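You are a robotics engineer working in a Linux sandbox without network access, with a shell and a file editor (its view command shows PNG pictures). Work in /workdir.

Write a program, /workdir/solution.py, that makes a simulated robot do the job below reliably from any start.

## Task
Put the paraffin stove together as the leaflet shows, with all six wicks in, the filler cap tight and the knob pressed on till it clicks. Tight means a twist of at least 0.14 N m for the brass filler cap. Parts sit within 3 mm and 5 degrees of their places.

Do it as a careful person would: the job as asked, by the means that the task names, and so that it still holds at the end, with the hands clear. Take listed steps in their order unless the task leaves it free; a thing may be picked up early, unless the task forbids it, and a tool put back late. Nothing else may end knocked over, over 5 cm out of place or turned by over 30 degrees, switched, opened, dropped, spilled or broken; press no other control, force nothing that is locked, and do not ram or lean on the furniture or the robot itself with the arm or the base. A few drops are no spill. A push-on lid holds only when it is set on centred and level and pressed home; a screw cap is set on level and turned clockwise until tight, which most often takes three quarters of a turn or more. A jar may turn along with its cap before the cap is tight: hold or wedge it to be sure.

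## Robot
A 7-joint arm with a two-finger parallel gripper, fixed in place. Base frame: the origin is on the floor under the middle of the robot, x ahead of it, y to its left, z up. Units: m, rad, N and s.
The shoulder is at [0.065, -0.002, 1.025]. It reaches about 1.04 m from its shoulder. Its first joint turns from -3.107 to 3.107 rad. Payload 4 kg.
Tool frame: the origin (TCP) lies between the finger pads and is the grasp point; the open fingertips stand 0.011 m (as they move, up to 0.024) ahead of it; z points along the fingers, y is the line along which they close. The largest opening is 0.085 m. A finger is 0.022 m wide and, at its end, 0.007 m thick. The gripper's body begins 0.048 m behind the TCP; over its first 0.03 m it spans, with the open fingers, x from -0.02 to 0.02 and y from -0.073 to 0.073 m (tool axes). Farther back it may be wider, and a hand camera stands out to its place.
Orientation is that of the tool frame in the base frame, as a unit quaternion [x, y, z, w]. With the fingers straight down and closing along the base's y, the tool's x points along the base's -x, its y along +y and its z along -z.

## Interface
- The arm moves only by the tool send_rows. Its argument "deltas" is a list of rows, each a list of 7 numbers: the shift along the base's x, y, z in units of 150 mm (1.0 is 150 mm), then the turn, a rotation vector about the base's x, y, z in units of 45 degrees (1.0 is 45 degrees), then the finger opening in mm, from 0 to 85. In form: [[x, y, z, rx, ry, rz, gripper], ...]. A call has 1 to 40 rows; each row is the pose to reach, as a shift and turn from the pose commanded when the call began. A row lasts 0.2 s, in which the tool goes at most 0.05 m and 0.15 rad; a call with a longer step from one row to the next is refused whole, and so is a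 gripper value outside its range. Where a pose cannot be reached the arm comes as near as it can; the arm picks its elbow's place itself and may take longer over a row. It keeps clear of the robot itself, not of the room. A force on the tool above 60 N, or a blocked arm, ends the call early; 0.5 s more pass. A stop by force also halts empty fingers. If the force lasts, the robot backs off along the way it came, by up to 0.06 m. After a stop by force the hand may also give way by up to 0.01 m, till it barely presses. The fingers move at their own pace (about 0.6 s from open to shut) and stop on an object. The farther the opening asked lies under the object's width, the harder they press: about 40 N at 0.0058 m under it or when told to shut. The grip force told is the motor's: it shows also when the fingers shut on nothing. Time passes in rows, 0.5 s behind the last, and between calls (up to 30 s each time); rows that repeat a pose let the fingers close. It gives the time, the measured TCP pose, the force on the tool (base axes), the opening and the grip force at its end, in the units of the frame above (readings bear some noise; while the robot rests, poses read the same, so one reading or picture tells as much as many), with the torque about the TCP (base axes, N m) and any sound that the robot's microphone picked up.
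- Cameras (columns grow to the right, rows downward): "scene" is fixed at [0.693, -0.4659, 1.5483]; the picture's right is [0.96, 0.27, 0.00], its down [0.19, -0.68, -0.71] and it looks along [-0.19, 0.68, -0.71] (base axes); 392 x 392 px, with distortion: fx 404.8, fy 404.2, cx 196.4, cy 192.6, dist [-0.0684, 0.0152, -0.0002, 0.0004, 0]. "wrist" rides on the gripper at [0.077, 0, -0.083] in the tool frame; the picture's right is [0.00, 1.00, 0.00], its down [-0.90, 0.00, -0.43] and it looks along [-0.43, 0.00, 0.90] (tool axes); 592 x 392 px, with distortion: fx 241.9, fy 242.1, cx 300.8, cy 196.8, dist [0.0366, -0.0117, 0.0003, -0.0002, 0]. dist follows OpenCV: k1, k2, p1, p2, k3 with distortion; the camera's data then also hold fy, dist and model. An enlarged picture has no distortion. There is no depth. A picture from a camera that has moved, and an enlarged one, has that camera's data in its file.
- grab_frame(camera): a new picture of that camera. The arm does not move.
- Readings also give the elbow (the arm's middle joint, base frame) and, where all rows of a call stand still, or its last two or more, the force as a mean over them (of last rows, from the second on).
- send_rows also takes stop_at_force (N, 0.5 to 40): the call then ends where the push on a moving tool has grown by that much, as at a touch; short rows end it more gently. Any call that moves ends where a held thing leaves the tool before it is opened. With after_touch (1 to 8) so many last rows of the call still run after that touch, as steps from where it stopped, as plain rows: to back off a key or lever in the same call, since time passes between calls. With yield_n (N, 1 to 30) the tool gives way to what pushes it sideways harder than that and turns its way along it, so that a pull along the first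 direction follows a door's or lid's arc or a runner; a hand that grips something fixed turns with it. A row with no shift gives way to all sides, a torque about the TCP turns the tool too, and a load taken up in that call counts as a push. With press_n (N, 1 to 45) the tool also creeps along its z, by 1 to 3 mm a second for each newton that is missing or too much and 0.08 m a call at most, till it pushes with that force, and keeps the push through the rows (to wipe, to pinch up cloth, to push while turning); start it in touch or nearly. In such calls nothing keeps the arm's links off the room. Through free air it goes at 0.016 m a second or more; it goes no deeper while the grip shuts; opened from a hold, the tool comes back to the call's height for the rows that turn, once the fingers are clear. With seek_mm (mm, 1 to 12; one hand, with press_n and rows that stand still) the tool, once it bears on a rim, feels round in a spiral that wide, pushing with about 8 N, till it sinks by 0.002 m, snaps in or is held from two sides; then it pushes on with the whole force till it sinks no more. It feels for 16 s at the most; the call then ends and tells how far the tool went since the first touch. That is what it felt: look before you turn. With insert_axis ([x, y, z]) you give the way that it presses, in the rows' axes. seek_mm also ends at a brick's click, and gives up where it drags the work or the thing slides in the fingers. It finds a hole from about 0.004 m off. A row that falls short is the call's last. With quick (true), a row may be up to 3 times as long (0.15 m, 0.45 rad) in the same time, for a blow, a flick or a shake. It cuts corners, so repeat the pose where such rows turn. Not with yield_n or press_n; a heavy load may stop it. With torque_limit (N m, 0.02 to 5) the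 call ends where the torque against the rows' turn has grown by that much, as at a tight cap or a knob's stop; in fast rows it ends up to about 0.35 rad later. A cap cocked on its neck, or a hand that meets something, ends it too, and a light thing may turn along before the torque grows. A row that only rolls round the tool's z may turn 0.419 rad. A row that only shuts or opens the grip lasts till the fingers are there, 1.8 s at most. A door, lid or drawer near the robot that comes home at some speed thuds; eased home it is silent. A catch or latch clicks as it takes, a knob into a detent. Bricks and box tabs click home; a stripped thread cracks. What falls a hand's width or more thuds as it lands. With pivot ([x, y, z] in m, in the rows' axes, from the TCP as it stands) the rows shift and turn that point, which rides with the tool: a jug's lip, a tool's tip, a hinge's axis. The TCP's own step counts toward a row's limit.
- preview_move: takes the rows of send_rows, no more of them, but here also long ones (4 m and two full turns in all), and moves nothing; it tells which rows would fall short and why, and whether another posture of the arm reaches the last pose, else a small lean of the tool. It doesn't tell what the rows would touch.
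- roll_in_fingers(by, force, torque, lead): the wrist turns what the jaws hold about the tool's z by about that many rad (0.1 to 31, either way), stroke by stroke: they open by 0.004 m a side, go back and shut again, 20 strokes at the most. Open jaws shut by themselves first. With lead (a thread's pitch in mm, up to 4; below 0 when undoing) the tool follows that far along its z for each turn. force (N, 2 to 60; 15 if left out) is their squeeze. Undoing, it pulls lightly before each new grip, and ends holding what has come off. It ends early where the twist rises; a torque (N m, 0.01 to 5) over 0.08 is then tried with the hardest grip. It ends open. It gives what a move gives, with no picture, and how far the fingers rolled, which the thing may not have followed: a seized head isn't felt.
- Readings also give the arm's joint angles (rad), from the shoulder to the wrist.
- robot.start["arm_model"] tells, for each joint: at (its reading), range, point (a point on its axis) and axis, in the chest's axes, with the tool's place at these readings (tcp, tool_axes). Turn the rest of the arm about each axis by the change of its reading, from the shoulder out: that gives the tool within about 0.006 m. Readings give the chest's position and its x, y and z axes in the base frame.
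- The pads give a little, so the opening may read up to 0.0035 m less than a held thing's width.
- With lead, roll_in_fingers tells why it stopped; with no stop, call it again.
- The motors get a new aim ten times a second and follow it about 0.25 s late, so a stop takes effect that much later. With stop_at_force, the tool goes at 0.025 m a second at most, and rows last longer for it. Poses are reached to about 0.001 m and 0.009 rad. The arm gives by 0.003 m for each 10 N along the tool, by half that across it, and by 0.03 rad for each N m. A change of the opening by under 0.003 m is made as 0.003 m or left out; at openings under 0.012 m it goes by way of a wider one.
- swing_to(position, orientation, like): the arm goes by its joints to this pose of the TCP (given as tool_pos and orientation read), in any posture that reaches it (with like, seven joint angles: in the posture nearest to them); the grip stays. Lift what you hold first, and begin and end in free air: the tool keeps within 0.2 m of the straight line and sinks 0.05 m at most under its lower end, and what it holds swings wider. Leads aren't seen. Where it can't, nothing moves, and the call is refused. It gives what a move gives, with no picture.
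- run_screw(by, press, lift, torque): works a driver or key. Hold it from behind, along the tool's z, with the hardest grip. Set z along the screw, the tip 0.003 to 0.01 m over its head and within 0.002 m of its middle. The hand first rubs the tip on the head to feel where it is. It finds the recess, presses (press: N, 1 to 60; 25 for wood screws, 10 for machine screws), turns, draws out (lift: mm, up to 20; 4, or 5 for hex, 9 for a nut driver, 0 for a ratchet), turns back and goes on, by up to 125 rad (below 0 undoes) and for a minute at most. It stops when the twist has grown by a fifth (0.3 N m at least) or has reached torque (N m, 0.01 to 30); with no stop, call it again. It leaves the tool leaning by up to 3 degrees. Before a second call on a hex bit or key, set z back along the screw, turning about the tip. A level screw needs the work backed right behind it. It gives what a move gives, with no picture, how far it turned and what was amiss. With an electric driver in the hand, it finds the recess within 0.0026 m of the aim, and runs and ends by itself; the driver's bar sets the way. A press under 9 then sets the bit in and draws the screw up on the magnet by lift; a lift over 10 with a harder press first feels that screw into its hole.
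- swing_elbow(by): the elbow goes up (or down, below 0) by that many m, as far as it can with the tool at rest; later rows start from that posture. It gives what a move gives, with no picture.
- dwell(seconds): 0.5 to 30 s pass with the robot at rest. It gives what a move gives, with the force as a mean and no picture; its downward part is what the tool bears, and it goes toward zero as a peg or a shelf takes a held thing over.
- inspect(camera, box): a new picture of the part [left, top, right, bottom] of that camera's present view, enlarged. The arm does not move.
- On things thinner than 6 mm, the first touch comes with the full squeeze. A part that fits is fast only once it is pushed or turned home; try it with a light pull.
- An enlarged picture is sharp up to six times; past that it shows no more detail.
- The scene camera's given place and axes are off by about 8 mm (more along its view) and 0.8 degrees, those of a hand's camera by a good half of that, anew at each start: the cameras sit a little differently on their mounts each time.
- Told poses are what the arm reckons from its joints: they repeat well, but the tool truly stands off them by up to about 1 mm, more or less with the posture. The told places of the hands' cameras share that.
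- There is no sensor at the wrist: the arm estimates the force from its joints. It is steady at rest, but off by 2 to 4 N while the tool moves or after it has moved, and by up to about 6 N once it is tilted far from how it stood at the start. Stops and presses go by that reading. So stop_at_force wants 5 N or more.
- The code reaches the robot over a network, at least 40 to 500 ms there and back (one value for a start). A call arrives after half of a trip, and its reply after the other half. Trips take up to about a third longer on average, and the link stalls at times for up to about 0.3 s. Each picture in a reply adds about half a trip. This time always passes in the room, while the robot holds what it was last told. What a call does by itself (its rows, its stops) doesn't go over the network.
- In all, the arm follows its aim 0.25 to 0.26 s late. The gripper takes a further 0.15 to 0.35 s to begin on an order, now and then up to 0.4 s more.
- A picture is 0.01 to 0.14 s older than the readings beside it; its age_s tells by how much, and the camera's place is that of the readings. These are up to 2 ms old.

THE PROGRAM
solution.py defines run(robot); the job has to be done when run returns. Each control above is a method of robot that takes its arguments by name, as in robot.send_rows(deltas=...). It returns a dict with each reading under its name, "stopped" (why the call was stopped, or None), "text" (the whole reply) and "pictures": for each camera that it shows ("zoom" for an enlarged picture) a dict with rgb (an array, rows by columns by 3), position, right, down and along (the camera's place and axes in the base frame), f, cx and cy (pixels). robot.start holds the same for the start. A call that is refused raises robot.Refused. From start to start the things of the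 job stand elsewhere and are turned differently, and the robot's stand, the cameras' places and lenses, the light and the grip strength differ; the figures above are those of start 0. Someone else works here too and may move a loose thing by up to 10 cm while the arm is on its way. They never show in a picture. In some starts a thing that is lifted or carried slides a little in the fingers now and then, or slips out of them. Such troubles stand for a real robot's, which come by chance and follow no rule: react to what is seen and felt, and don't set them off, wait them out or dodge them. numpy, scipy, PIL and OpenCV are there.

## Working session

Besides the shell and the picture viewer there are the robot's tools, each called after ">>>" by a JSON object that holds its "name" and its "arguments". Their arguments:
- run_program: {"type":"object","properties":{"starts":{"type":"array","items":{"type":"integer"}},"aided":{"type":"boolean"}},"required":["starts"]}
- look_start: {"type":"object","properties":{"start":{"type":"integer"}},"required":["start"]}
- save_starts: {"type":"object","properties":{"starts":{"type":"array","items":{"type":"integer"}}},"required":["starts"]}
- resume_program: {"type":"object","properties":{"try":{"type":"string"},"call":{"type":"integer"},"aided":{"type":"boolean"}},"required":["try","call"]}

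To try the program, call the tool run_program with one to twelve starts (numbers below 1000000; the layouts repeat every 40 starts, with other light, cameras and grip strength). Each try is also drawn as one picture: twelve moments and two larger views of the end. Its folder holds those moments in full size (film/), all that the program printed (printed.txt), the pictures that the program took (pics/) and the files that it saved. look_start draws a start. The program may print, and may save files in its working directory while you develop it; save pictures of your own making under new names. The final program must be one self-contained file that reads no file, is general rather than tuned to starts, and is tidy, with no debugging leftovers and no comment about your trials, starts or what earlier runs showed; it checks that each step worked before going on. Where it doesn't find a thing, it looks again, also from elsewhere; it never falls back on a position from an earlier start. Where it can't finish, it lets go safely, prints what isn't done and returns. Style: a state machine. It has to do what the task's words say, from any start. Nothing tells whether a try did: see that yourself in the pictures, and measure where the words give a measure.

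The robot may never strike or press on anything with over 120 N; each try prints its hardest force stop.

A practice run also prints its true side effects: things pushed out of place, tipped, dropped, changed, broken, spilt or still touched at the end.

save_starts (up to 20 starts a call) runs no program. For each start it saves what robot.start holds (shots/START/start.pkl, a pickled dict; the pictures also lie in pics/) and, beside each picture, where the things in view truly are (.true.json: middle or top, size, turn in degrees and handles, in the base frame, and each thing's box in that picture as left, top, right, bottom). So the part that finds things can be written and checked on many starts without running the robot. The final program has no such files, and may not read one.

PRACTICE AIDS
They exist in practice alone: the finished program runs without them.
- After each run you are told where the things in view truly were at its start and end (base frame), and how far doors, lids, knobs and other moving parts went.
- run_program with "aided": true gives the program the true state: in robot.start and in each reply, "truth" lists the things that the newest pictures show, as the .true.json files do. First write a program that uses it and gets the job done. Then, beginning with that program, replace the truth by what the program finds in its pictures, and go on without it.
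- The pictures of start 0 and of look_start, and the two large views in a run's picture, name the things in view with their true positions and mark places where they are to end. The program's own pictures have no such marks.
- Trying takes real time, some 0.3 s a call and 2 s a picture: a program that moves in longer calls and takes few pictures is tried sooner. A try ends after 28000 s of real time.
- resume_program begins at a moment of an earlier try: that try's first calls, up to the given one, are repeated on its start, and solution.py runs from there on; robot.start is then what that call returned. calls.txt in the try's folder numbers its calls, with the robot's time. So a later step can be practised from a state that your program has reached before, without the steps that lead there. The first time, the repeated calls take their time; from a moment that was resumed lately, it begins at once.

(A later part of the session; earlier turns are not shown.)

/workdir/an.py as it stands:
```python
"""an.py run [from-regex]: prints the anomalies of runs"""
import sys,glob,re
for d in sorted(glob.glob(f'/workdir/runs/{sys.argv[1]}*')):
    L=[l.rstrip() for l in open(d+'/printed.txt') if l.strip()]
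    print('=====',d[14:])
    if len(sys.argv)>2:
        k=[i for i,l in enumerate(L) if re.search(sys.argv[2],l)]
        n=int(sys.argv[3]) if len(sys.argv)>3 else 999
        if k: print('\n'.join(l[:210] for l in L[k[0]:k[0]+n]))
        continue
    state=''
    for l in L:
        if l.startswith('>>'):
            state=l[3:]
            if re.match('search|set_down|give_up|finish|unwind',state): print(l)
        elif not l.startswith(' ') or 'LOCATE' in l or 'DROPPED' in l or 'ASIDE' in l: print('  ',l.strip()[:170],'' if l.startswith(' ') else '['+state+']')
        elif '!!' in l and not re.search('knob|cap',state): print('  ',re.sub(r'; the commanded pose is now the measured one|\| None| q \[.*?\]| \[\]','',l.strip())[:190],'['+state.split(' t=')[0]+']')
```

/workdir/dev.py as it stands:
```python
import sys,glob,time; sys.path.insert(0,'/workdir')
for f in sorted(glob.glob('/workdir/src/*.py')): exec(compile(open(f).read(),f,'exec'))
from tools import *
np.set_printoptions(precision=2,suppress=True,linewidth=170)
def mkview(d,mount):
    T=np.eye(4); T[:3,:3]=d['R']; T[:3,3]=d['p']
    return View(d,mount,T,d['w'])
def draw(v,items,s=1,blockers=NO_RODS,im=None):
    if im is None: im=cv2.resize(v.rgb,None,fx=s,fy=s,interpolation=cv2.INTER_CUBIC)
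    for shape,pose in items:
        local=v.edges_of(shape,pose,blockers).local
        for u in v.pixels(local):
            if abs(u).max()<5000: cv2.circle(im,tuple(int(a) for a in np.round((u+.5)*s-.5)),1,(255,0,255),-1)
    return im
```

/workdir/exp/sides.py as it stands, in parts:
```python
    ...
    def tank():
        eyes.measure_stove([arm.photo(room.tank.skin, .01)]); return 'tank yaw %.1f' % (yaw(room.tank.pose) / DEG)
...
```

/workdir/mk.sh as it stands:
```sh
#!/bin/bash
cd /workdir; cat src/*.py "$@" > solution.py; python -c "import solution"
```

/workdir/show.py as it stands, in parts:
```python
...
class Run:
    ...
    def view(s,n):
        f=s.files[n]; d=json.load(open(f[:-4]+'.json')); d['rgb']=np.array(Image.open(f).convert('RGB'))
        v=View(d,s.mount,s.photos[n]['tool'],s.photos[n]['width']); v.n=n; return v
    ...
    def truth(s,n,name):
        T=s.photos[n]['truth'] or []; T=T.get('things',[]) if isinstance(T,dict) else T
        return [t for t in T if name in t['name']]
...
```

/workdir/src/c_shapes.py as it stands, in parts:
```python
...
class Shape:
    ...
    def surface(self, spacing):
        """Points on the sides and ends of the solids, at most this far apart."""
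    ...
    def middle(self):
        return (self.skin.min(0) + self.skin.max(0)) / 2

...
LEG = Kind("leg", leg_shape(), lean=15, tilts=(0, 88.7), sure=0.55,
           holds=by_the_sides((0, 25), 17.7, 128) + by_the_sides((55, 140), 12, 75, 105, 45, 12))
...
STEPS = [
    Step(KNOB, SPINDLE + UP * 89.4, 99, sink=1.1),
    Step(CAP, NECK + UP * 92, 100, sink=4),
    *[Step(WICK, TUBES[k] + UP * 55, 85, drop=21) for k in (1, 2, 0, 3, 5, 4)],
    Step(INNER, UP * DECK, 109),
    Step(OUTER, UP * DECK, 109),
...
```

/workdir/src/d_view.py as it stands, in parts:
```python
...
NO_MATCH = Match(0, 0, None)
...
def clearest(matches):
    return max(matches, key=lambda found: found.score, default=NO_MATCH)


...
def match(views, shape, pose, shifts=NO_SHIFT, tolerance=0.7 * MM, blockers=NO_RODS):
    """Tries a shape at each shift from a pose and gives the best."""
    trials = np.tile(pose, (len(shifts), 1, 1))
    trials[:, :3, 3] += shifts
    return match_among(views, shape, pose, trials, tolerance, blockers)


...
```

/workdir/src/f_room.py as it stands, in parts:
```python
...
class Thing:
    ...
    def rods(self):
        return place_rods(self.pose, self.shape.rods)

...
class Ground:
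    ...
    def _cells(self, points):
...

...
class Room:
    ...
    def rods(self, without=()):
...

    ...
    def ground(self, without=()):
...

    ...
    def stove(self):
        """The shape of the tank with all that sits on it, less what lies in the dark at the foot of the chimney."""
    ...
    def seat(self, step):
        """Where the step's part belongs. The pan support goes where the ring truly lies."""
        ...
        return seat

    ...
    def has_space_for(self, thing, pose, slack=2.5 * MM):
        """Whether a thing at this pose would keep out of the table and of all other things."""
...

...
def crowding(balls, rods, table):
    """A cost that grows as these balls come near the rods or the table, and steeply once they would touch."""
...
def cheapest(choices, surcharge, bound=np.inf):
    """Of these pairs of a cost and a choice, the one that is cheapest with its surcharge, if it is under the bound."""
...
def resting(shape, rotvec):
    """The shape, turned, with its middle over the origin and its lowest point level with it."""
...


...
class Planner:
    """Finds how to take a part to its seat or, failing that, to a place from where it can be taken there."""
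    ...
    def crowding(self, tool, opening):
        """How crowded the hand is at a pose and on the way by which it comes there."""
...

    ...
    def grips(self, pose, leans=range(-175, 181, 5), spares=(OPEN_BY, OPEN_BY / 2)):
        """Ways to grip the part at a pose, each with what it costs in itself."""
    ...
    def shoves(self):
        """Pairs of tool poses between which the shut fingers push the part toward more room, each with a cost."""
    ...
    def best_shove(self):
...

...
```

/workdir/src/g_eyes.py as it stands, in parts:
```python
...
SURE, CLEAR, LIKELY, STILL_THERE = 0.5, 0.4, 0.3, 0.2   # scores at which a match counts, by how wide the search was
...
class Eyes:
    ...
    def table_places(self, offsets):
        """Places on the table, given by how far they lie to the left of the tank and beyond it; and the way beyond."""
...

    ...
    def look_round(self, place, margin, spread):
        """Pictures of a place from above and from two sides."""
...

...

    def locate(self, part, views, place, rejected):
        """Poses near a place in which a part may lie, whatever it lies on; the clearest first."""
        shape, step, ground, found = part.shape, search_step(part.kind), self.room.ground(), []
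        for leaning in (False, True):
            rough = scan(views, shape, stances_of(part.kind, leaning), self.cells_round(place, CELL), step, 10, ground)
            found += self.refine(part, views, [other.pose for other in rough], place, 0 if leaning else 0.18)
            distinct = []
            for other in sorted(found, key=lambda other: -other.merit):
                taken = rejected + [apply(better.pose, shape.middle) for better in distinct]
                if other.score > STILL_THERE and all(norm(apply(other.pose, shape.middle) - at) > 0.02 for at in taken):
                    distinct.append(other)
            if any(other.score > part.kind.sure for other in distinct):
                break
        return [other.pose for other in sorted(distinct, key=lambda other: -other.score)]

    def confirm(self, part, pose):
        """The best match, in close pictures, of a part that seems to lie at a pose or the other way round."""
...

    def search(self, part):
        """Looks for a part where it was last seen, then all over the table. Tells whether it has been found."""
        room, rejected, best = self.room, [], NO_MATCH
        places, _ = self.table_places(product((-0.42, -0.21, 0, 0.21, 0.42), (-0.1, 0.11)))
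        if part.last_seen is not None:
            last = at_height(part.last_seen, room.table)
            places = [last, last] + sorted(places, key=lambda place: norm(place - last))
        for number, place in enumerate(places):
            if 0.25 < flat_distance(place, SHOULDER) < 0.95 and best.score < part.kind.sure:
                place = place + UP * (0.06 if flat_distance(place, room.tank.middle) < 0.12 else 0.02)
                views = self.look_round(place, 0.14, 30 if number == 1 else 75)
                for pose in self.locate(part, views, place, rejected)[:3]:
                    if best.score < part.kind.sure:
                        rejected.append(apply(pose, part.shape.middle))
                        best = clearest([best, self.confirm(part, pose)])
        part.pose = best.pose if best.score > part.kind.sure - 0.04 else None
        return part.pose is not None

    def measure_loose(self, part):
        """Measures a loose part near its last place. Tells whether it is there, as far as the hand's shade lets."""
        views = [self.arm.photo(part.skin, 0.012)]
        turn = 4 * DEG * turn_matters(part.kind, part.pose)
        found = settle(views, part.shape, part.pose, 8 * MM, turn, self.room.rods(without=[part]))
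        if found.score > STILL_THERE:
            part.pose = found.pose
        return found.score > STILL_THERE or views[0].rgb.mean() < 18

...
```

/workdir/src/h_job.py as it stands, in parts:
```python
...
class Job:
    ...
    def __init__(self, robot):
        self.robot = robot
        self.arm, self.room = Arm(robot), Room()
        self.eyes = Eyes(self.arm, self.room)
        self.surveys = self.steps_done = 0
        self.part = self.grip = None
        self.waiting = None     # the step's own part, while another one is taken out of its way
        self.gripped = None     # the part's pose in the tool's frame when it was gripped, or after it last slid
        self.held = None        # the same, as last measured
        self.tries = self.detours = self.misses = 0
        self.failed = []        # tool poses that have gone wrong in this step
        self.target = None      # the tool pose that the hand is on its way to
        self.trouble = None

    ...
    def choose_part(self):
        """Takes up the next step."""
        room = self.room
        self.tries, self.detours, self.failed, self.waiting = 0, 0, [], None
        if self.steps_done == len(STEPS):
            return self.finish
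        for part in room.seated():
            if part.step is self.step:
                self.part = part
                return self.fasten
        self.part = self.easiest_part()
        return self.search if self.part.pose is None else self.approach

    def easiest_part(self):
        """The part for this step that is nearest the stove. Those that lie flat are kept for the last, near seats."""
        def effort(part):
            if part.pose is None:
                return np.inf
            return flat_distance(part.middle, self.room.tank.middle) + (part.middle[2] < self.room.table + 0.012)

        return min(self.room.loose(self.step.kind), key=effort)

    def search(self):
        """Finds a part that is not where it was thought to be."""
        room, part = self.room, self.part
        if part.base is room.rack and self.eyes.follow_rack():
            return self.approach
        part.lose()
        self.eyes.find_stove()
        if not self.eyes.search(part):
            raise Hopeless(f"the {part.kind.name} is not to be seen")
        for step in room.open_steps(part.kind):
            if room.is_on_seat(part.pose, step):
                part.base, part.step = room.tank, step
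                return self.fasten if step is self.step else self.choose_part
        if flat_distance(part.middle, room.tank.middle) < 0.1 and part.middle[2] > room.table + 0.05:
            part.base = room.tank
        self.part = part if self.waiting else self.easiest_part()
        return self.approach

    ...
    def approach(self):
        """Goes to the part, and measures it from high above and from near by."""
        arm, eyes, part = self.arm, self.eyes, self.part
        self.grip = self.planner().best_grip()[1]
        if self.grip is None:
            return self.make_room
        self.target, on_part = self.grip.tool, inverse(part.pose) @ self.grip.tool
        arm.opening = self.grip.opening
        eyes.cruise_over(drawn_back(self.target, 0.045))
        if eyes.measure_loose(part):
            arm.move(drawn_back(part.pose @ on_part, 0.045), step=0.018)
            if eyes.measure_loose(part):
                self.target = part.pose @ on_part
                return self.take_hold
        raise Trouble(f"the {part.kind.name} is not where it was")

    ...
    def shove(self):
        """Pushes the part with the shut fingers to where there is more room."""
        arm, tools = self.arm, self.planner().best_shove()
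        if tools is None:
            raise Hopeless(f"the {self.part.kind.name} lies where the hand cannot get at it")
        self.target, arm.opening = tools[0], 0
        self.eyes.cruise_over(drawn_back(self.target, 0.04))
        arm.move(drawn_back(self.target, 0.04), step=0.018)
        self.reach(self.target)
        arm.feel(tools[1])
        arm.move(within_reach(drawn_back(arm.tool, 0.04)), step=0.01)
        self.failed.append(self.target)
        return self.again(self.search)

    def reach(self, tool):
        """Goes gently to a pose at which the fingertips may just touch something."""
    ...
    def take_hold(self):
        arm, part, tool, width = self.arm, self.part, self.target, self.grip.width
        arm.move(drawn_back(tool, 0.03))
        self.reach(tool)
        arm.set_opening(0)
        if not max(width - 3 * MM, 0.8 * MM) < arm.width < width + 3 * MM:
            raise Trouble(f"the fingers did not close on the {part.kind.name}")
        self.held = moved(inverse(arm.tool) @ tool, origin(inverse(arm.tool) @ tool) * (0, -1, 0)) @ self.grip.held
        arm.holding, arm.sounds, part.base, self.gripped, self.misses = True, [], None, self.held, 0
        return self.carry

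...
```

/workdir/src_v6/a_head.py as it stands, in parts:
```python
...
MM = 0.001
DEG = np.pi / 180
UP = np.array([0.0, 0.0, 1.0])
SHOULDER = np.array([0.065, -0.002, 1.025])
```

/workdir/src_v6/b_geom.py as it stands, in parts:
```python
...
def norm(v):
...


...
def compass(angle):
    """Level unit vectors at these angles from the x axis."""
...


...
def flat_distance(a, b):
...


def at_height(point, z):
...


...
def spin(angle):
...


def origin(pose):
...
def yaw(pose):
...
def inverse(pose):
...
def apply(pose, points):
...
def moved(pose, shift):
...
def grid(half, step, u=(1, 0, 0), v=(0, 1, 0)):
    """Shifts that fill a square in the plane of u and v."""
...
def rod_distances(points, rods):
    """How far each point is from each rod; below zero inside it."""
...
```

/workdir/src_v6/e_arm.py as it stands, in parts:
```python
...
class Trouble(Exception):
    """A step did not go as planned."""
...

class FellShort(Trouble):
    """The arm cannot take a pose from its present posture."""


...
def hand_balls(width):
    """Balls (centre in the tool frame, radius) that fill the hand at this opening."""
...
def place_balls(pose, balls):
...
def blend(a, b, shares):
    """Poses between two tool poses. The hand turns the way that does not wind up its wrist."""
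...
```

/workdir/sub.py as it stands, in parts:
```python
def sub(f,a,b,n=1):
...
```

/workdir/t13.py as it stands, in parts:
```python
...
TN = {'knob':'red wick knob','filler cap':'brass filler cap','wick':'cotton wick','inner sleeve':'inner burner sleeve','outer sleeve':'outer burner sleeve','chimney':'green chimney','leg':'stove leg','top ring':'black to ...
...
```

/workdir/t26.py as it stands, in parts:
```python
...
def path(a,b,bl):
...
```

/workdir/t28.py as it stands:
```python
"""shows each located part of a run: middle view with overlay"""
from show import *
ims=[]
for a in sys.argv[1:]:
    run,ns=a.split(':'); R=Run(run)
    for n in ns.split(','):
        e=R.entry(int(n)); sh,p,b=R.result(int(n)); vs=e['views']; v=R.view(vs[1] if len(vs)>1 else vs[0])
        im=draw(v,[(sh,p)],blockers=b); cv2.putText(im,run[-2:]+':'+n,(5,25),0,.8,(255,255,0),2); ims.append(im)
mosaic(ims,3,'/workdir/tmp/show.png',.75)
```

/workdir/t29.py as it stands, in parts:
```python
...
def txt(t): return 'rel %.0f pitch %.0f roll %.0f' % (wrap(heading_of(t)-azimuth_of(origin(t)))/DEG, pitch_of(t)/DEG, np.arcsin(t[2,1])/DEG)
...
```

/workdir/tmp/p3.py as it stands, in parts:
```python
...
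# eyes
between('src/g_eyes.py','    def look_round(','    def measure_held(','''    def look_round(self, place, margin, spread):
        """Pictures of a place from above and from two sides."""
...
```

```bash
cd /workdir; for s in 42 45 58; do echo == $s; grep -E 'LOCATE leg' runs/027_start$s/printed.txt | awk '{ if ($0 ~ /T-e/) print }' | python -c "
import sys,re,numpy as np
for l in sys.stdin:
    m=re.search(r'T-e \[(.*?)\]',l); e=np.linalg.norm([float(x) for x in m[1].split()])
    if e<40: print(l.strip()[8:170])
"; done; python t28.py 027_start42:209 027_start45:213,228 027_start58:194,174 027_start47:228
```

```text
== 42
v [209, 210, 211] LOCATE leg score 0.52 size 294 (632.3 559.4 6.1) tilt 88.7 dir -170 yaw -96.4 | T-e [ 0.   0.6 -0.6] tilt 89 yaw -82.0
v [352, 353, 354] LOCATE leg score 0.61 size 248 (548.0 507.2 79.3) tilt 82.9 dir -116 yaw -21.9 | T-e [ 1.   0.3 -0.5] tilt 83 yaw 179.0
v [362, 363, 364] LOCATE leg score 0.73 size 299 (640.4 311.1 5.9) tilt 88.7 dir -91 yaw -0.8 | T-e [1.  0.3 0. ] tilt 89 yaw -178.0
v [373, 374, 375] LOCATE leg score 0.65 size 297 (497.3 626.3 6.0) tilt 88.7 dir 175 yaw 81.7 | T-e [-0.1  0.6 -0.6] tilt 89 yaw -100.0
== 45
v [228, 229, 230] LOCATE leg score 0.43 size 209 (501.8 467.6 6.0) tilt 88.7 dir 179 yaw -72.6 | T-e [-0.3 -1.6 -0.2] tilt 89 yaw 90.0
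v [360, 361, 362] LOCATE leg score 0.65 size 286 (281.8 491.9 6.0) tilt 88.7 dir 17 yaw -69.5 | T-e [ 1.  -1.5 -1. ] tilt 89 yaw -73.0
v [386, 387, 388] LOCATE leg score 0.61 size 298 (416.1 502.5 6.0) tilt 88.7 dir 150 yaw 57.7 | T-e [ 0.6 -0.  -1.3] tilt 89 yaw 60.0
== 58
v [174, 175, 176] LOCATE leg score 0.57 size 253 (627.0 450.9 5.9) tilt 88.7 dir -57 yaw 32.3 | T-e [-0.7 -0.1 -0.2] tilt 89 yaw 33.0
v [194, 195, 196] LOCATE leg score 0.69 size 281 (391.7 536.3 5.9) tilt 88.7 dir -19 yaw 67.6 | T-e [-0.2  0.7 -0.4] tilt 89 yaw -109.0
v [204, 205, 206] LOCATE leg score 0.70 size 296 (480.0 466.8 5.9) tilt 88.7 dir 150 yaw 57.7 | T-e [-0.2  0.7 -0.6] tilt 89 yaw 60.0
```

View /workdir/tmp/show.png

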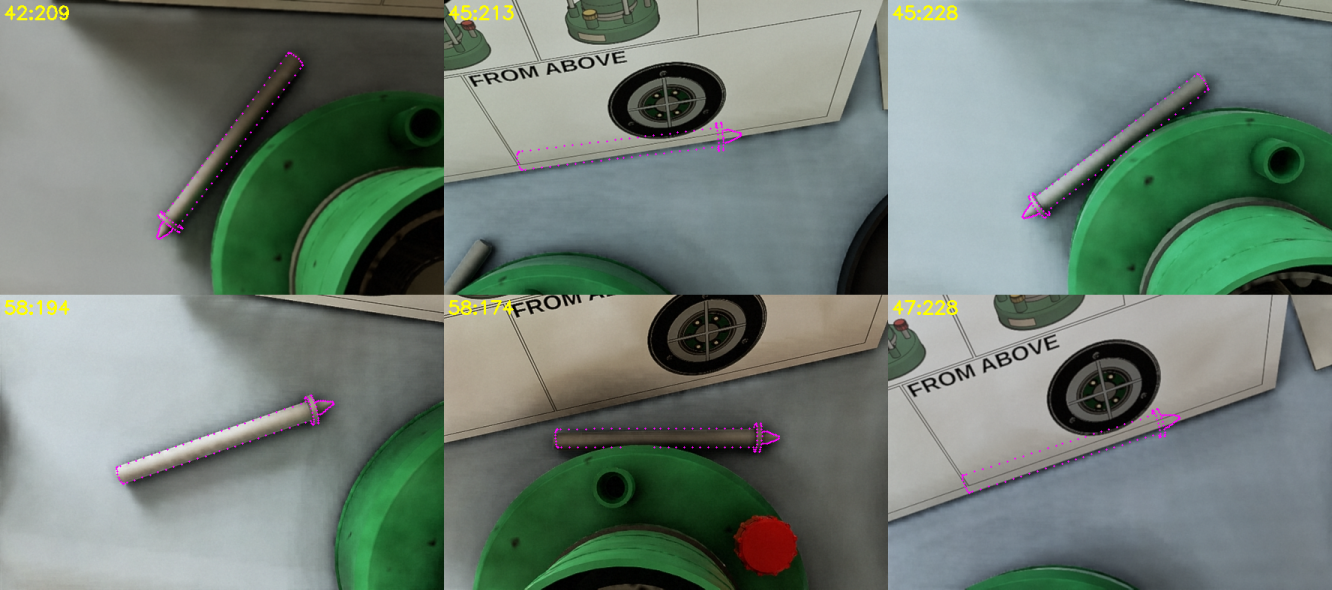

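```bash
cd /workdir; cat > t52.py <<'E'
"""leg confirm: head score etc."""
from show import *
import glob,os,copy
head=copy.copy(LEG.shape); head.edges=head.edges[head.edges[:,2]>.13]; head.sides=head.sides[head.sides[:,1]>.13]
foot=copy.copy(LEG.shape); foot.edges=foot.edges[foot.edges[:,2]<.13]; foot.sides=foot.sides[:0]
rows=[]
for d in sorted(glob.glob('runs/02[5-9]*')):
    R=Run(d[5:])
    for e in R.log:
        if e['what']!='confirm': continue
        room,part=R.room(e['snap'])
        if part.kind is not LEG or e['result'][0]<.33: continue
        pose=e['result'][2]; views=[R.view(n) for n in e['views']]; c=apply(pose,part.shape.middle)
        T=[t for k in e['views'] for t in R.truth(k,'stove leg')]
        err=min([norm(t['centre']-c) for t in T],default=1)
        g=room.ground(); on=g.on_table[g._cells(apply(pose,part.shape.surface(.01)))].mean()
        rows.append((err<.006,e['result'][0],match(views,head,pose,blockers=room.rods()).score,match(views,foot,pose,blockers=room.rods()).score,on,d[-2:]+':%d'%e['views'][0],min(err,.999)))
pickle.dump(rows,open('tmp/legrows.pkl','wb'))
for r in sorted([r for r in rows if r[0]],key=lambda r:r[2])[:12]: print('T %.2f head %.2f foot %.2f on %.2f %s'%r[1:6])
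for r in sorted([r for r in rows if not r[0]],key=lambda r:-r[2])[:12]: print('F %.2f head %.2f foot %.2f on %.2f %s e%.3f'%r[1:])
for r in sorted([r for r in rows if not r[0]],key=lambda r:-r[1])[:8]: print('F %.2f head %.2f foot %.2f on %.2f %s e%.3f'%r[1:])
print(sum(r[0] for r in rows),len(rows))
E
python t52.py; cat slips.py; python slips.py 21 | cut -c1-170
```

```text
T 0.52 head 0.33 foot 0.28 on 1.00 42:209
T 0.61 head 0.39 foot 0.28 on 1.00 51:270
T 0.43 head 0.40 foot 0.17 on 1.00 45:228
T 0.55 head 0.42 foot 0.33 on 1.00 14:151
T 0.65 head 0.45 foot 0.47 on 1.00 42:373
T 0.61 head 0.46 foot 0.38 on 1.00 45:386
T 0.67 head 0.48 foot 0.36 on 1.00 51:312
T 0.64 head 0.50 foot 0.30 on 1.00 47:240
T 0.68 head 0.51 foot 0.17 on 0.96 19:407
T 0.68 head 0.52 foot 0.30 on 1.00 53:234
T 0.69 head 0.52 foot 0.37 on 1.00 47:260
T 0.61 head 0.52 foot 0.37 on 1.00 42:352
F 0.35 head 0.61 foot 0.25 on 0.22 45:315 e0.644
F 0.36 head 0.45 foot 0.21 on 1.00 16:544 e0.252
F 0.33 head 0.43 foot 0.12 on 0.67 17:656 e0.296
F 0.36 head 0.41 foot 0.18 on 0.89 17:605 e0.239
F 0.34 head 0.40 foot 0.28 on 1.00 45:231 e0.118
F 0.38 head 0.38 foot 0.36 on 0.87 17:790 e0.238
F 0.34 head 0.38 foot 0.03 on 0.46 17:832 e0.610
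F 0.42 head 0.37 foot 0.17 on 0.15 16:502 e0.299
F 0.33 head 0.36 foot 0.12 on 0.83 42:305 e0.313
F 0.38 head 0.36 foot 0.15 on 0.81 17:632 e0.301
F 0.37 head 0.35 foot 0.30 on 1.00 17:608 e0.236
F 0.34 head 0.35 foot 0.19 on 1.00 17:572 e0.131
F 0.50 head 0.26 foot 0.17 on 0.88 17:693 e0.166
F 0.50 head 0.24 foot 0.08 on 0.06 17:845 e0.170
F 0.50 head 0.21 foot 0.35 on 0.90 17:703 e0.209
F 0.49 head 0.27 foot 0.21 on 0.91 17:700 e0.169
F 0.49 head 0.24 foot 0.29 on 1.00 16:412 e0.291
F 0.48 head 0.28 foot 0.15 on 0.81 17:596 e0.171
F 0.48 head 0.32 foot 0.53 on 0.98 16:472 e0.292
F 0.47 head 0.26 foot 0.07 on 0.89 17:736 e0.170
33 140
import sys,glob,re
for d in sorted(glob.glob('/workdir/runs/0*')):
    if int(d[14:17])<int(sys.argv[1]): continue
    try: L=[l.rstrip() for l in open(d+'/printed.txt')]
    except: continue
    n=sum(l.startswith('>> take_hold') for l in L); out=[]
    for i,l in enumerate(L):
        if 'left the tool' in l and '!!' in l:
            st=[x for x in L[:i] if x.startswith('>>')][-1]; k=sum(x.startswith('>> take_hold') for x in L[:i])
            j=[a for a,x in enumerate(L[:i]) if x.startswith('>> take_hold')]
            t0=re.search(r't=(\d+)',[x for x in L[j[-1]+1:] if x.startswith('>>')][0])[1] if j else 0
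            nx=[x for x in L[i:] if x.startswith('>>')]; t1=re.search(r't=(\d+)',nx[0])[1] if nx else 0
            loc=[x for x in L[i:] if 'LOCATE' in x]; m=re.search(r'score (\S+) size \d+ \((\S+) (\S+) (\S+)\) tilt (\S+)',loc[0]) if loc else None
            tcp=[float(x) for x in re.search(r'tcp \[(.*?)\]',l)[1].split()]
            out.append('   #%d %s dt=%d h=%.0f %s -> %s'%(k,re.sub(r' t=.*','',st[3:]),int(t1)-int(t0),tcp[2]-740,'thud' if 'thud' in l else '', 'd=%.0f z=%s tilt=%s s=%s'%(((float(m[2])-tcp[0])**2+(float(m[3])-tcp[1])**2)**.5,m[4],m[5],m[1]) if m else ''))
    if n: print(d[14:],n,'grips'); print('\n'.join(out)) if out else 0
021_start0 17 grips
   #15 carry top ring dt=3 h=89  -> d=100 z=-0.0 tilt=0.0 s=0.83
021_start1 16 grips
021_start3 16 grips
021_start4 16 grips
021_start5 17 grips
   #15 carry top ring dt=4 h=132  -> d=99 z=0.1 tilt=0.0 s=0.86
021_start6 16 grips
021_start7 17 grips
   #16 carry pan support dt=7 h=251 thud -> d=78 z=0.1 tilt=0.0 s=0.83
021_start8 2 grips
   #1 carry knob dt=9 h=146 thud -> d=123 z=18.0 tilt=180.0 s=0.79
024_start10 45 grips
024_start12 48 grips
024_start14 55 grips
   #22 carry chimney dt=6 h=246  -> d=88 z=-0.1 tilt=0.0 s=0.65
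   #31 carry leg dt=2 h=72  -> d=158 z=8.9 tilt=90.0 s=0.60
   #33 carry leg dt=3 h=125 thud -> d=44 z=9.0 tilt=90.0 s=0.66
024_start15 41 grips
   #21 carry leg dt=10 h=342 thud -> d=44 z=9.0 tilt=90.0 s=0.58
025_start10 16 grips
025_start11 17 grips
025_start12 16 grips
025_start13 16 grips
025_start14 13 grips
   #12 carry leg dt=6 h=341  -> d=52 z=8.9 tilt=90.0 s=0.55
025_start9 16 grips
026_start16 33 grips
026_start17 37 grips
026_start18 40 grips
026_start19 39 grips
027_start42 26 grips
027_start45 21 grips
027_start47 28 grips
   #15 carry outer sleeve dt=3 h=165  -> d=52 z=-0.1 tilt=0.0 s=0.77
   #25 carry top ring dt=5 h=209  -> d=75 z=0.1 tilt=0.0 s=0.79
   #27 carry pan support dt=7 h=215 thud -> d=53 z=0.1 tilt=0.0 s=0.83
027_start51 30 grips
   #3 carry knob dt=50 h=123 thud -> d=32 z=14.0 tilt=87.9 s=0.84
   #5 carry knob dt=8 h=153 thud -> d=83 z=0.0 tilt=0.0 s=0.83
027_start53 24 grips
027_start58 19 grips
```

```bash
cd /workdir; cat > t53.py <<'E'
"""confirm: score in the survey's pictures"""
from show import *
import glob,os,copy,collections
from t13 import TN
rows=[]
for d in sorted(glob.glob('runs/02[6-9]*')):
    R=Run(d[5:]); old=[R.view(n) for n in range(6,18) if (n-6)%3]
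    first=[e for e in R.log if e['what']=='choose_part'][0]; room0,_=R.room(first['snap']); rods0=room0.rods()
    for e in R.log:
        if e['what']!='confirm': continue
        room,part=R.room(e['snap'])
        if not .3<e['result'][0]<.66: continue
        pose=e['result'][2]; c=apply(pose,part.shape.middle)
        T=[t for k in e['views'] for t in R.truth(k,TN[part.kind.name])]
        err=min([norm(t['centre']-c) for t in T],default=1)
        if not T and e['result'][0]>.52: continue
        o=[match([v],part.shape,pose,grid(2*MM,MM),MM) for v in old]; o=[m for m in o if m.size>0]
        rows.append((err<.006,part.kind.name,e['result'][0],match(old,part.shape,pose,grid(2*MM,MM),MM).score,max([m.score for m in o],default=0),d[-2:]+':%d'%e['views'][0]))
for r in sorted([r for r in rows if r[0]],key=lambda r:r[2]-r[3])[:14]: print('T %s %.2f old %.2f %.2f %s'%r[1:])
for r in sorted([r for r in rows if not r[0]],key=lambda r:r[3]-r[2])[:16]: print('F %s %.2f old %.2f %.2f %s'%r[1:])
print(sum(r[0] for r in rows),len(rows))
E
python t53.py
```

```text
T wick 0.47 old 0.12 0.15 17:293
T leg 0.43 old 0.06 0.15 45:228
T wick 0.48 old 0.07 0.07 18:347
T wick 0.50 old 0.07 0.10 18:213
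T wick 0.57 old 0.12 0.12 17:184
T leg 0.52 old 0.06 0.05 42:209
T leg 0.62 old 0.15 0.15 17:510
T leg 0.57 old 0.10 0.12 58:174
T wick 0.48 old 0.00 0.00 18:504
T wick 0.56 old 0.08 0.12 16:206
T wick 0.48 old 0.00 0.00 19:126
T wick 0.53 old 0.04 0.26 16:167
T leg 0.64 old 0.14 0.16 47:240
T wick 0.50 old 0.00 0.01 19:301
F outer sleeve 0.56 old 0.14 0.19 18:1390
F leg 0.41 old 0.07 0.09 16:680
F outer sleeve 0.47 old 0.14 0.17 18:1103
F leg 0.46 old 0.14 0.21 17:763
F outer sleeve 0.42 old 0.10 0.16 18:1278
F outer sleeve 0.43 old 0.12 0.16 18:1106
F leg 0.46 old 0.16 0.20 17:554
F leg 0.43 old 0.13 0.21 17:566
F outer sleeve 0.39 old 0.10 0.09 18:1115
F outer sleeve 0.34 old 0.06 0.06 18:1257
F leg 0.32 old 0.03 0.07 16:574
F leg 0.46 old 0.18 0.24 17:545
F outer sleeve 0.35 old 0.07 0.11 18:1254
F wick 0.32 old 0.05 0.05 17:329
F leg 0.44 old 0.19 0.30 17:542
F outer sleeve 0.39 old 0.13 0.15 18:1269
34 241
```

```bash
cd /workdir; cat > tmp/e3.py <<'E'
import sys; sys.path.insert(0,'/workdir')
from sub import sub
s=open('src/g_eyes.py').read()
a=s.index('    def search(self, part):'); b=s.index('    def measure_loose(')
s=s[:a]+'''    def search(self, part, phantoms):
        """Looks for a part where it was last seen, then all over the table. Tells whether it has been found.

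        Phantoms are places where it seemed to be but was not. Till there is one, a fair match is worth a try.
        """
        room, sure, examined, best = self.room, part.kind.sure, [], NO_MATCH
        places, _ = self.table_places(product((-0.42, -0.21, 0, 0.21, 0.42), (-0.1, 0.11)))
        if part.last_seen is not None:
            last = at_height(part.last_seen, room.table)
            places = [last, last] + sorted(places, key=lambda place: norm(place - last))
        for number, place in enumerate(places):
            enough = CLEAR if number == 2 and not phantoms else sure
            if best.score > enough:
                break
            if 0.25 < flat_distance(place, SHOULDER) < 0.95:
                place = place + UP * (0.06 if flat_distance(place, room.tank.middle) < 0.12 else 0.02)
                views = self.look_round(place, 0.14, 30 if number == 1 else 75)
                for pose in self.locate(part, views, place, examined)[:3]:
                    if best.score < sure:
                        examined.append(apply(pose, part.shape.middle))
                        found = self.confirm(part, pose)
                        if found.score > sure or all(norm(examined[-1] - at) > 0.04 for at in phantoms):
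                            best = clearest([best, found])
        part.pose = best.pose if best.score > CLEAR else None
        return part.pose is not None

'''+s[b:]
s=s.replace('def locate(self, part, views, place, rejected):','def locate(self, part, views, place, examined):').replace('taken = rejected + [','taken = examined + [')
open('src/g_eyes.py','w').write(s)
sub('e_','''class FellShort(''','''class NotThere(Trouble):
    """The part is not where it was thought to be."""


class FellShort(''')
sub('h_','raise Trouble(f"the {part.kind.name} is not where it was")','raise NotThere(f"the {part.kind.name} is not where it was")')
sub('h_','raise Trouble(f"the fingers did not close','raise NotThere(f"the fingers did not close')
sub('h_','''        self.target = None      #''','''        self.phantoms = []      # places where the part has seemed to be in this step, but was not
        self.target = None      #''')
sub('h_','self.tries, self.detours, self.failed, self.waiting = 0, 0, [], None','self.tries, self.detours, self.failed, self.phantoms, self.waiting = 0, 0, [], [], None')
sub('h_','self.eyes.search(part):','self.eyes.search(part, self.phantoms):')
sub('h_','''            self.failed.append(self.target)
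        if part is not None and not arm.holding''','''            self.failed.append(self.target)
        if isinstance(self.trouble, NotThere):
            self.phantoms.append(part.middle)
        if part is not None and not arm.holding''')
sub('h_','''        """The part for this step that is nearest the stove. Those that lie flat are kept for the last, near seats."""
        def effort(part):
            if part.pose is None:
                return np.inf
            return flat_distance(part.middle, self.room.tank.middle) + (part.middle[2] < self.room.table + 0.012)
''','''        """The step's part that is nearest the stove. One that lies flat and well clear is kept for a near seat."""
        def effort(part):
            if part.pose is None:
                return np.inf
            distance = flat_distance(part.middle, self.room.tank.middle)
            return distance + (distance > 0.2 and part.middle[2] < self.room.table + 0.012)
''')
E
python tmp/e3.py; cat > t54.py <<'E'
"""can a leg that lies beside the tank be got at? run, step"""
from t29 import *
for run in sys.argv[2:]:
  R=Run(run)
  for done in [int(x) for x in sys.argv[1].split(',')]:
    e=[e for e in R.log if e['what']=='approach' and e['snap']['done']==done][0]
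    print(run,done,'tank d %.2f'%flat_distance(R.room(e['snap'])[0].tank.middle,SHOULDER))
    for r,rel in ((113,90),(125,-90),(150,60),(180,0)):
        row=[]
        for ang in range(0,360,30):
            room,part=R.room(e['snap']); a=yaw(room.tank.pose)+ang*DEG; part.base=None
            part.pose=moved(resting(LEG.shape,compass(a+(rel+90)*DEG)*88.7*DEG),at_height(room.tank.middle+compass(a)*r*MM,room.table))
            P=Planner(room,part,STEPS[done],[],0)
            if not room.has_space_for(part,part.pose,1e-3) or not P.ground.on_table[P.ground._cells(part.skin)].all(): row.append(' . '); continue
            G=list(P.grips(part.pose)); c=cheapest(G,lambda g:(lambda c:1.5*c if c<10 else np.inf)(P.crowding(g.tool,g.opening)),30)[0]
            row.append('%3.0f'%c if c<30 else ' S ' if P.best_shove() else ' X ')
        print('   r%d rel%d'%(r,rel),' '.join(row))
E
python t29.py 027_start58:174 027_start45:228; time python t54.py 11,12 027_start58 027_start42
```

```text
58:174 leg d 0.49 tilt 0 [20 h0 c0>SEAT0] 1s
45:228 leg d 0.49 tilt 0 [15 h0 c0>SEAT0] 1s
027_start58 11 tank d 0.61
   r113 rel90   9   8   8  X   S   S   S    9   8  10  12   9
   r125 rel-90   8   8  X   X    6   5   7   7   6   5   6   8
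   r150 rel60   3  .   .   .   .    2   2  .    3   2   2   2
   r180 rel0   3   5  .   .   .   .    2  .    2  .   .    2
027_start58 12 tank d 0.61
   r113 rel90   9   8   8  .   S   S   S    9   9   8  11   9
   r125 rel-90   8   8  S   X    6   5   7   7   6   5   6   8
   r150 rel60   3  .   .   .   .    2   2  .    3   2   2   2
   r180 rel0   3   5  .   .   .   .    2  .    2  .   .    2
027_start42 11 tank d 0.67
   r113 rel90   9  10  S   X   S   X   S   S    9   9   9   9
   r125 rel-90   8   9  X   X    5   6   6   7   6   5   7   8
   r150 rel60   3   9  .   .   S    3  .    2  .    2   2   2
   r180 rel0   3   5  .   .   .    4   3  .   .   .   .    2
027_start42 12 tank d 0.67
   r113 rel90   9   8  S   .   S   .   S   S    9   8  11   9
   r125 rel-90   8   9  X   X   S   .    6   7   6   5   8   8
   r150 rel60   3   9  .   .   S    3  .    2  .    2   2   2
   r180 rel0   3   5  .   .   .    4   3  .   .   .   .    2
real	1m47.441s
user	2m3.023s
sys	0m0.299s
```

```bash
cd /workdir; cat > t55.py <<'E'
from t29 import *
for run,r,rel,ang in (('027_start58',125,-90,90),('027_start58',125,-90,60),('027_start42',113,90,90),('027_start42',113,90,150)):
    R=Run(run); e=[e for e in R.log if e['what']=='approach' and e['snap']['done']==11][0]
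    room,part=R.room(e['snap']); a=yaw(room.tank.pose)+ang*DEG; part.base=None
    part.pose=moved(resting(LEG.shape,compass(a+(rel+90)*DEG)*88.7*DEG),at_height(room.tank.middle+compass(a)*r*MM,room.table))
    P=Planner(room,part,STEPS[11],[],0); S=list(P.shoves()); print(run,ang,len(S))
    rows=sorted([(max(P.crowding(t,0) for t in blend(*T,np.linspace(0,1,5))),c,k) for k,(c,T) in enumerate(S) if c<30],key=lambda r:r[0]+max(r[1],0))
    for cr,c,k in rows[:3]:
        T=S[k][1]; t=max(blend(*T,np.linspace(0,1,5)),key=lambda t:P.crowding(t,0)); B=place_balls(t,hand_balls(0)); D=rod_distances(B[:,:3],P.rods)-B[:,3:]; i,j=np.unravel_index(D.argmin(),D.shape)
        print('  crowd %.1f cost %.1f'%(cr,c),txt(t),apply(spin(-a),origin(T[1])-origin(T[0]))*1e3,'gap %.1f'%(D.min()*1e3),hand_balls(0)[i]*1e3,'rod',apply(inverse(room.tank.pose),P.rods[j,:3])*1e3,P.rods[j,6:]*1e3)
C=apply(inverse(room.tank.pose),room.clutter[:,:3]); k=(abs(C[:,0])<.008)&(C[:,1]>0); print(np.c_[C[k,1],room.clutter[k,6]].T*1e3)
E
python t55.py
```

```text
027_start58 90 504
  crowd 35.8 cost 2.8 rel -88 pitch 9 roll -12 [-19.94   1.48   0.  ] gap -13.5 [  0. -52. -70.  12.] rod [-10.65 156.71   0.  ] [300.   0.   5.]
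  crowd 38.4 cost 2.0 rel 86 pitch 3 roll 21 [ -1.48 -19.94   0.  ] gap -13.9 [  0.  38. -50.  10.] rod [-66.32 139.39   0.  ] [300.   0.   5.]
  crowd 38.4 cost 2.0 rel -94 pitch -3 roll -21 [ -1.48 -19.94   0.  ] gap -13.9 [  0. -38. -50.  10.] rod [-66.32 139.39   0.  ] [300.   0.   5.]
027_start58 60 612
  crowd 32.3 cost 0.8 rel -105 pitch -14 roll -6 [  7.46 -39.3    0.  ] gap -13.5 [  0. -52. -70.  12.] rod [ 24.25 165.77   0.  ] [300.   0.   5.]
  crowd 31.9 cost 1.6 rel -87 pitch -12 roll -9 [ 17.37 -36.03   0.  ] gap -13.0 [  0. -52. -70.  12.] rod [ 46.63 145.79   0.  ] [300.   0.   5.]
  crowd 31.9 cost 1.8 rel 93 pitch 12 roll 9 [ 17.37 -36.03   0.  ] gap -13.0 [  0.  52. -70.  12.] rod [ 46.63 145.79   0.  ] [300.   0.   5.]
027_start42 90 252
  crowd 17.7 cost 3.1 rel 98 pitch -12 roll 9 [  2.74 -19.81   0.  ] gap -7.7 [  0.   -20.   -25.78  10.  ] rod [-0. -0.  0.] [ 48.   0. 104.]
  crowd 17.7 cost 3.1 rel -82 pitch 12 roll -9 [  2.74 -19.81   0.  ] gap -7.7 [  0.    20.   -25.78  10.  ] rod [-0. -0.  0.] [ 48.   0. 104.]
  crowd 26.3 cost 2.2 rel 100 pitch -12 roll 9 [  5.48 -39.62   0.  ] gap -12.3 [  0.   -20.   -25.78  10.  ] rod [-0. -0. 48.] [ 8.  0. 95.]
027_start42 150 144
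  crowd 12.3 cost 2.3 rel 60 pitch 8 roll 20 [  2.74 -19.81   0.  ] gap -4.4 [  9.    -7.   -25.78  10.  ] rod [-148.38  -36.15    0.  ] [60.  0.  5.]
  crowd 12.3 cost 3.0 rel -120 pitch -8 roll -20 [  2.74 -19.81   0.  ] gap -4.4 [ -9.     7.   -25.78  10.  ] rod [-148.38  -36.15    0.  ] [60.  0.  5.]
  crowd 14.9 cost 0.9 rel -27 pitch 0 roll 0 [  2.74 -19.81   0.  ] gap -6.0 [  0.    20.   -25.78  10.  ] rod [-0. -0.  0.] [ 48.   0. 104.]
[[155.75 162.87 169.89]
 [300.   300.   300.  ]]
```

```bash
cd /workdir; grep -h -i -E 'twist|torque' runs/02[5-7]*/printed.txt | cut -c1-420 | awk 'NR%4==1' | head -6; grep -h roll_in runs/027_start53/calls.txt; grep -l crack runs/*/printed.txt; python an.py 027_start53 'press_knob' 6;  python an.py 027_start53 'tighten_cap' 8; grep -B12 -A8 'not seen on its seat' runs/027_start53/printed.txt | cut -c1-200
```

```text
   !! the twist at the wrist rose to the torque asked for | None | F [ 1.2 -1.1 -0.8] w 46.9 tcp [483.2 337.8 853.8] q [ 0.9  0.8  0.4  1.4 -0.3  1.  -2. ] ['fingers rolled: 12.252', 'strokes: 6']
   !! the twist at the wrist rose to the torque asked for | None | F [ 0.3 -2.5  0.1] w 46.4 tcp [416.1 333.7 856. ] q [ 1.2  0.7  0.7  1.7 -0.5  1.  -2.2] ['fingers rolled: 11.903', 'strokes: 6']
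   !! the twist at the wrist rose to the torque asked for | None | F [ 1.1  0.6 -1.1] w 47.5 tcp [417.8 332.3 856. ] q [ 1.   0.7  0.5  1.6 -0.4  0.9 -1.8] ['fingers rolled: 12.427', 'strokes: 6']
   !! the twist at the wrist rose to the torque asked for | None | F [ 1.4 -1.6 -2.5] w 46.5 tcp [500.3 278.7 854.9] q [ 0.9  0.7  0.6  1.5 -0.4  1.  -1.8] ['fingers rolled: 12.235', 'strokes: 6']
198 495.4 s roll_in_fingers
===== 027_start53
>> press_knob knob t=204 cpu=105 call=92
   !! stopped in row 3: TOUCH | None | F [ 1.3  0.4 -0.1] w 0.0 tcp [594.4 265.3 871.3] q [ 0.4  0.8 -0.2  1.2  0.1  1.2 -0.6] []
   !!  | snap | F [-0.9 -1.8 24.7] w 0.0 tcp [594.2 265.6 870.1] q [ 0.4  0.8 -0.2  1.2  0.1  1.1 -0.6] []
>> choose_part filler cap t=219 cpu=105 call=102
>> approach filler cap t=219 cpu=105 call=102
      grip cost 0.22 (10, 0, 0, 0) rel 5 pitch 10 roll 0 crowd 0.0 open 14 (655.8 -50.4 0.0) tilt 0.0 dir 0 yaw 0.0
===== 027_start53
>> tighten_cap filler cap t=427 cpu=139 call=193
   !! the twist at the wrist rose to the torque asked for | None | F [ 0.4 -0.5 -0.6] w 46.7 tcp [449.6 229.3 854.9] q [ 0.9  0.6  0.6  1.8 -0.4  0.9 -1.8] ['fingers rolled: 12.427', 'strokes: 6']
      measure_stove v [69] scores 0.74 (512.6 286.0 0.0) tilt 0.0 dir 0 yaw -48.3 | T-e [ 0.6 -0.3 -0.4] tilt 0 yaw -48.0
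      measure_seated v [70] 0.78/34 0.79/34 score 0.78 off [-0.  -0.3 -3.7] tilt 0.5 yaw 0.0 | T-e [ 0.2 -0.3 -0.3] tilt 0 yaw -152.0
>> choose_part wick t=498 cpu=140 call=202
>> approach wick t=498 cpu=140 call=202
      grip cost 1.30 (15, 0, 0, 0) rel -57 pitch 15 roll 0 crowd 0.0 open 14 (270.0 302.8 5.0) tilt 0.0 dir 0 yaw 120.0
      measure_loose v [71] score 0.70 (270.2 303.2 5.0) tilt 0.0 dir 0 yaw 120.0 | T-e [-0.3  0.  -0.5] tilt 0 yaw -60.0
>> take_hold wick t=585 cpu=161 call=250
>> carry wick t=590 cpu=161 call=253
      setting cost 0.37 seat rel -2 pitch 10 roll -0 (534.9 261.3 62.0) tilt 0.0 dir 36 yaw 131.7
      measure_held v [93] 0.58/16 0.59/16 0.60/16  change [ 0.  -0.7  0. ] 0.7deg w 9.6 | T-e [-0.1  0.2  0.2] tilt 1 yaw -55.0
>> line_up wick t=599 cpu=162 call=257
      measure_held v [94] 0.81/24 0.81/24 0.79/23  change [-0.  -0.5  0. ] 0.6deg w 9.6 | T-e [-0.8 -0.5  0.1] tilt 1 yaw -49.0
      measure_stove v [95, 96] scores 0.70 (512.9 286.1 0.0) tilt 0.0 dir 0 yaw -48.3 | T-e [ 0.3 -0.3 -0.4] tilt 0 yaw -48.0
      measure_held v [97] 0.80/23 0.81/24 0.81/24  change [ 0.3 -0.5 -0. ] 0.6deg w 9.6 | T-e [-1.1 -0.6 -0.8] tilt 0 yaw -48.0
      measure_stove v [98, 99] scores 0.70 (513.1 286.1 0.0) tilt 0.0 dir 0 yaw -48.3 | T-e [ 0.1 -0.3 -0.4] tilt 0 yaw -48.0
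>> lower wick t=604 cpu=164 call=264
>> let_go wick t=609 cpu=164 call=265
      measure_seated v [100] 0.49/7 0.65/15 score 0.65 off [-3.8 -1.5  2.9] tilt 5.1 yaw 0.0 | T-e [ 1.5  0.1 -3.2] tilt 0 yaw -48.0
let_go: the wick is not seen on its seat
>> recover wick t=612 cpu=164 call=268
>> search wick t=618 cpu=164 call=271
      measure_stove v [101] scores 0.74 (512.6 286.4 0.0) tilt 0.0 dir 0 yaw -48.3 | T-e [ 0.6 -0.7 -0.4] tilt 0 yaw -48.0
      locate v [102, 103, 104] candidates 4 cpu 172
      confirm v [105, 106, 107] LOCATE wick score 0.62 size 73 (534.9 261.9 55.0) tilt 0.0 dir 0 yaw -48.3 | T-e [ 0.3 -1.1 -0.5] tilt 0 yaw -48.0
>> choose_part wick t=663 cpu=175 call=289
>> approach wick t=663 cpu=175 call=289
      grip cost 0.76 (10, 0, 0, 0) rel -26 pitch 10 roll 0 crowd 0.0 open 14 (207.1 412.0 5.0) tilt 0.0 dir 0 yaw 120.0
```

```bash
cd /workdir; ./mk.sh exp/hooks.py; awk 'length>120' src/*.py
```

```text
(no output)
```

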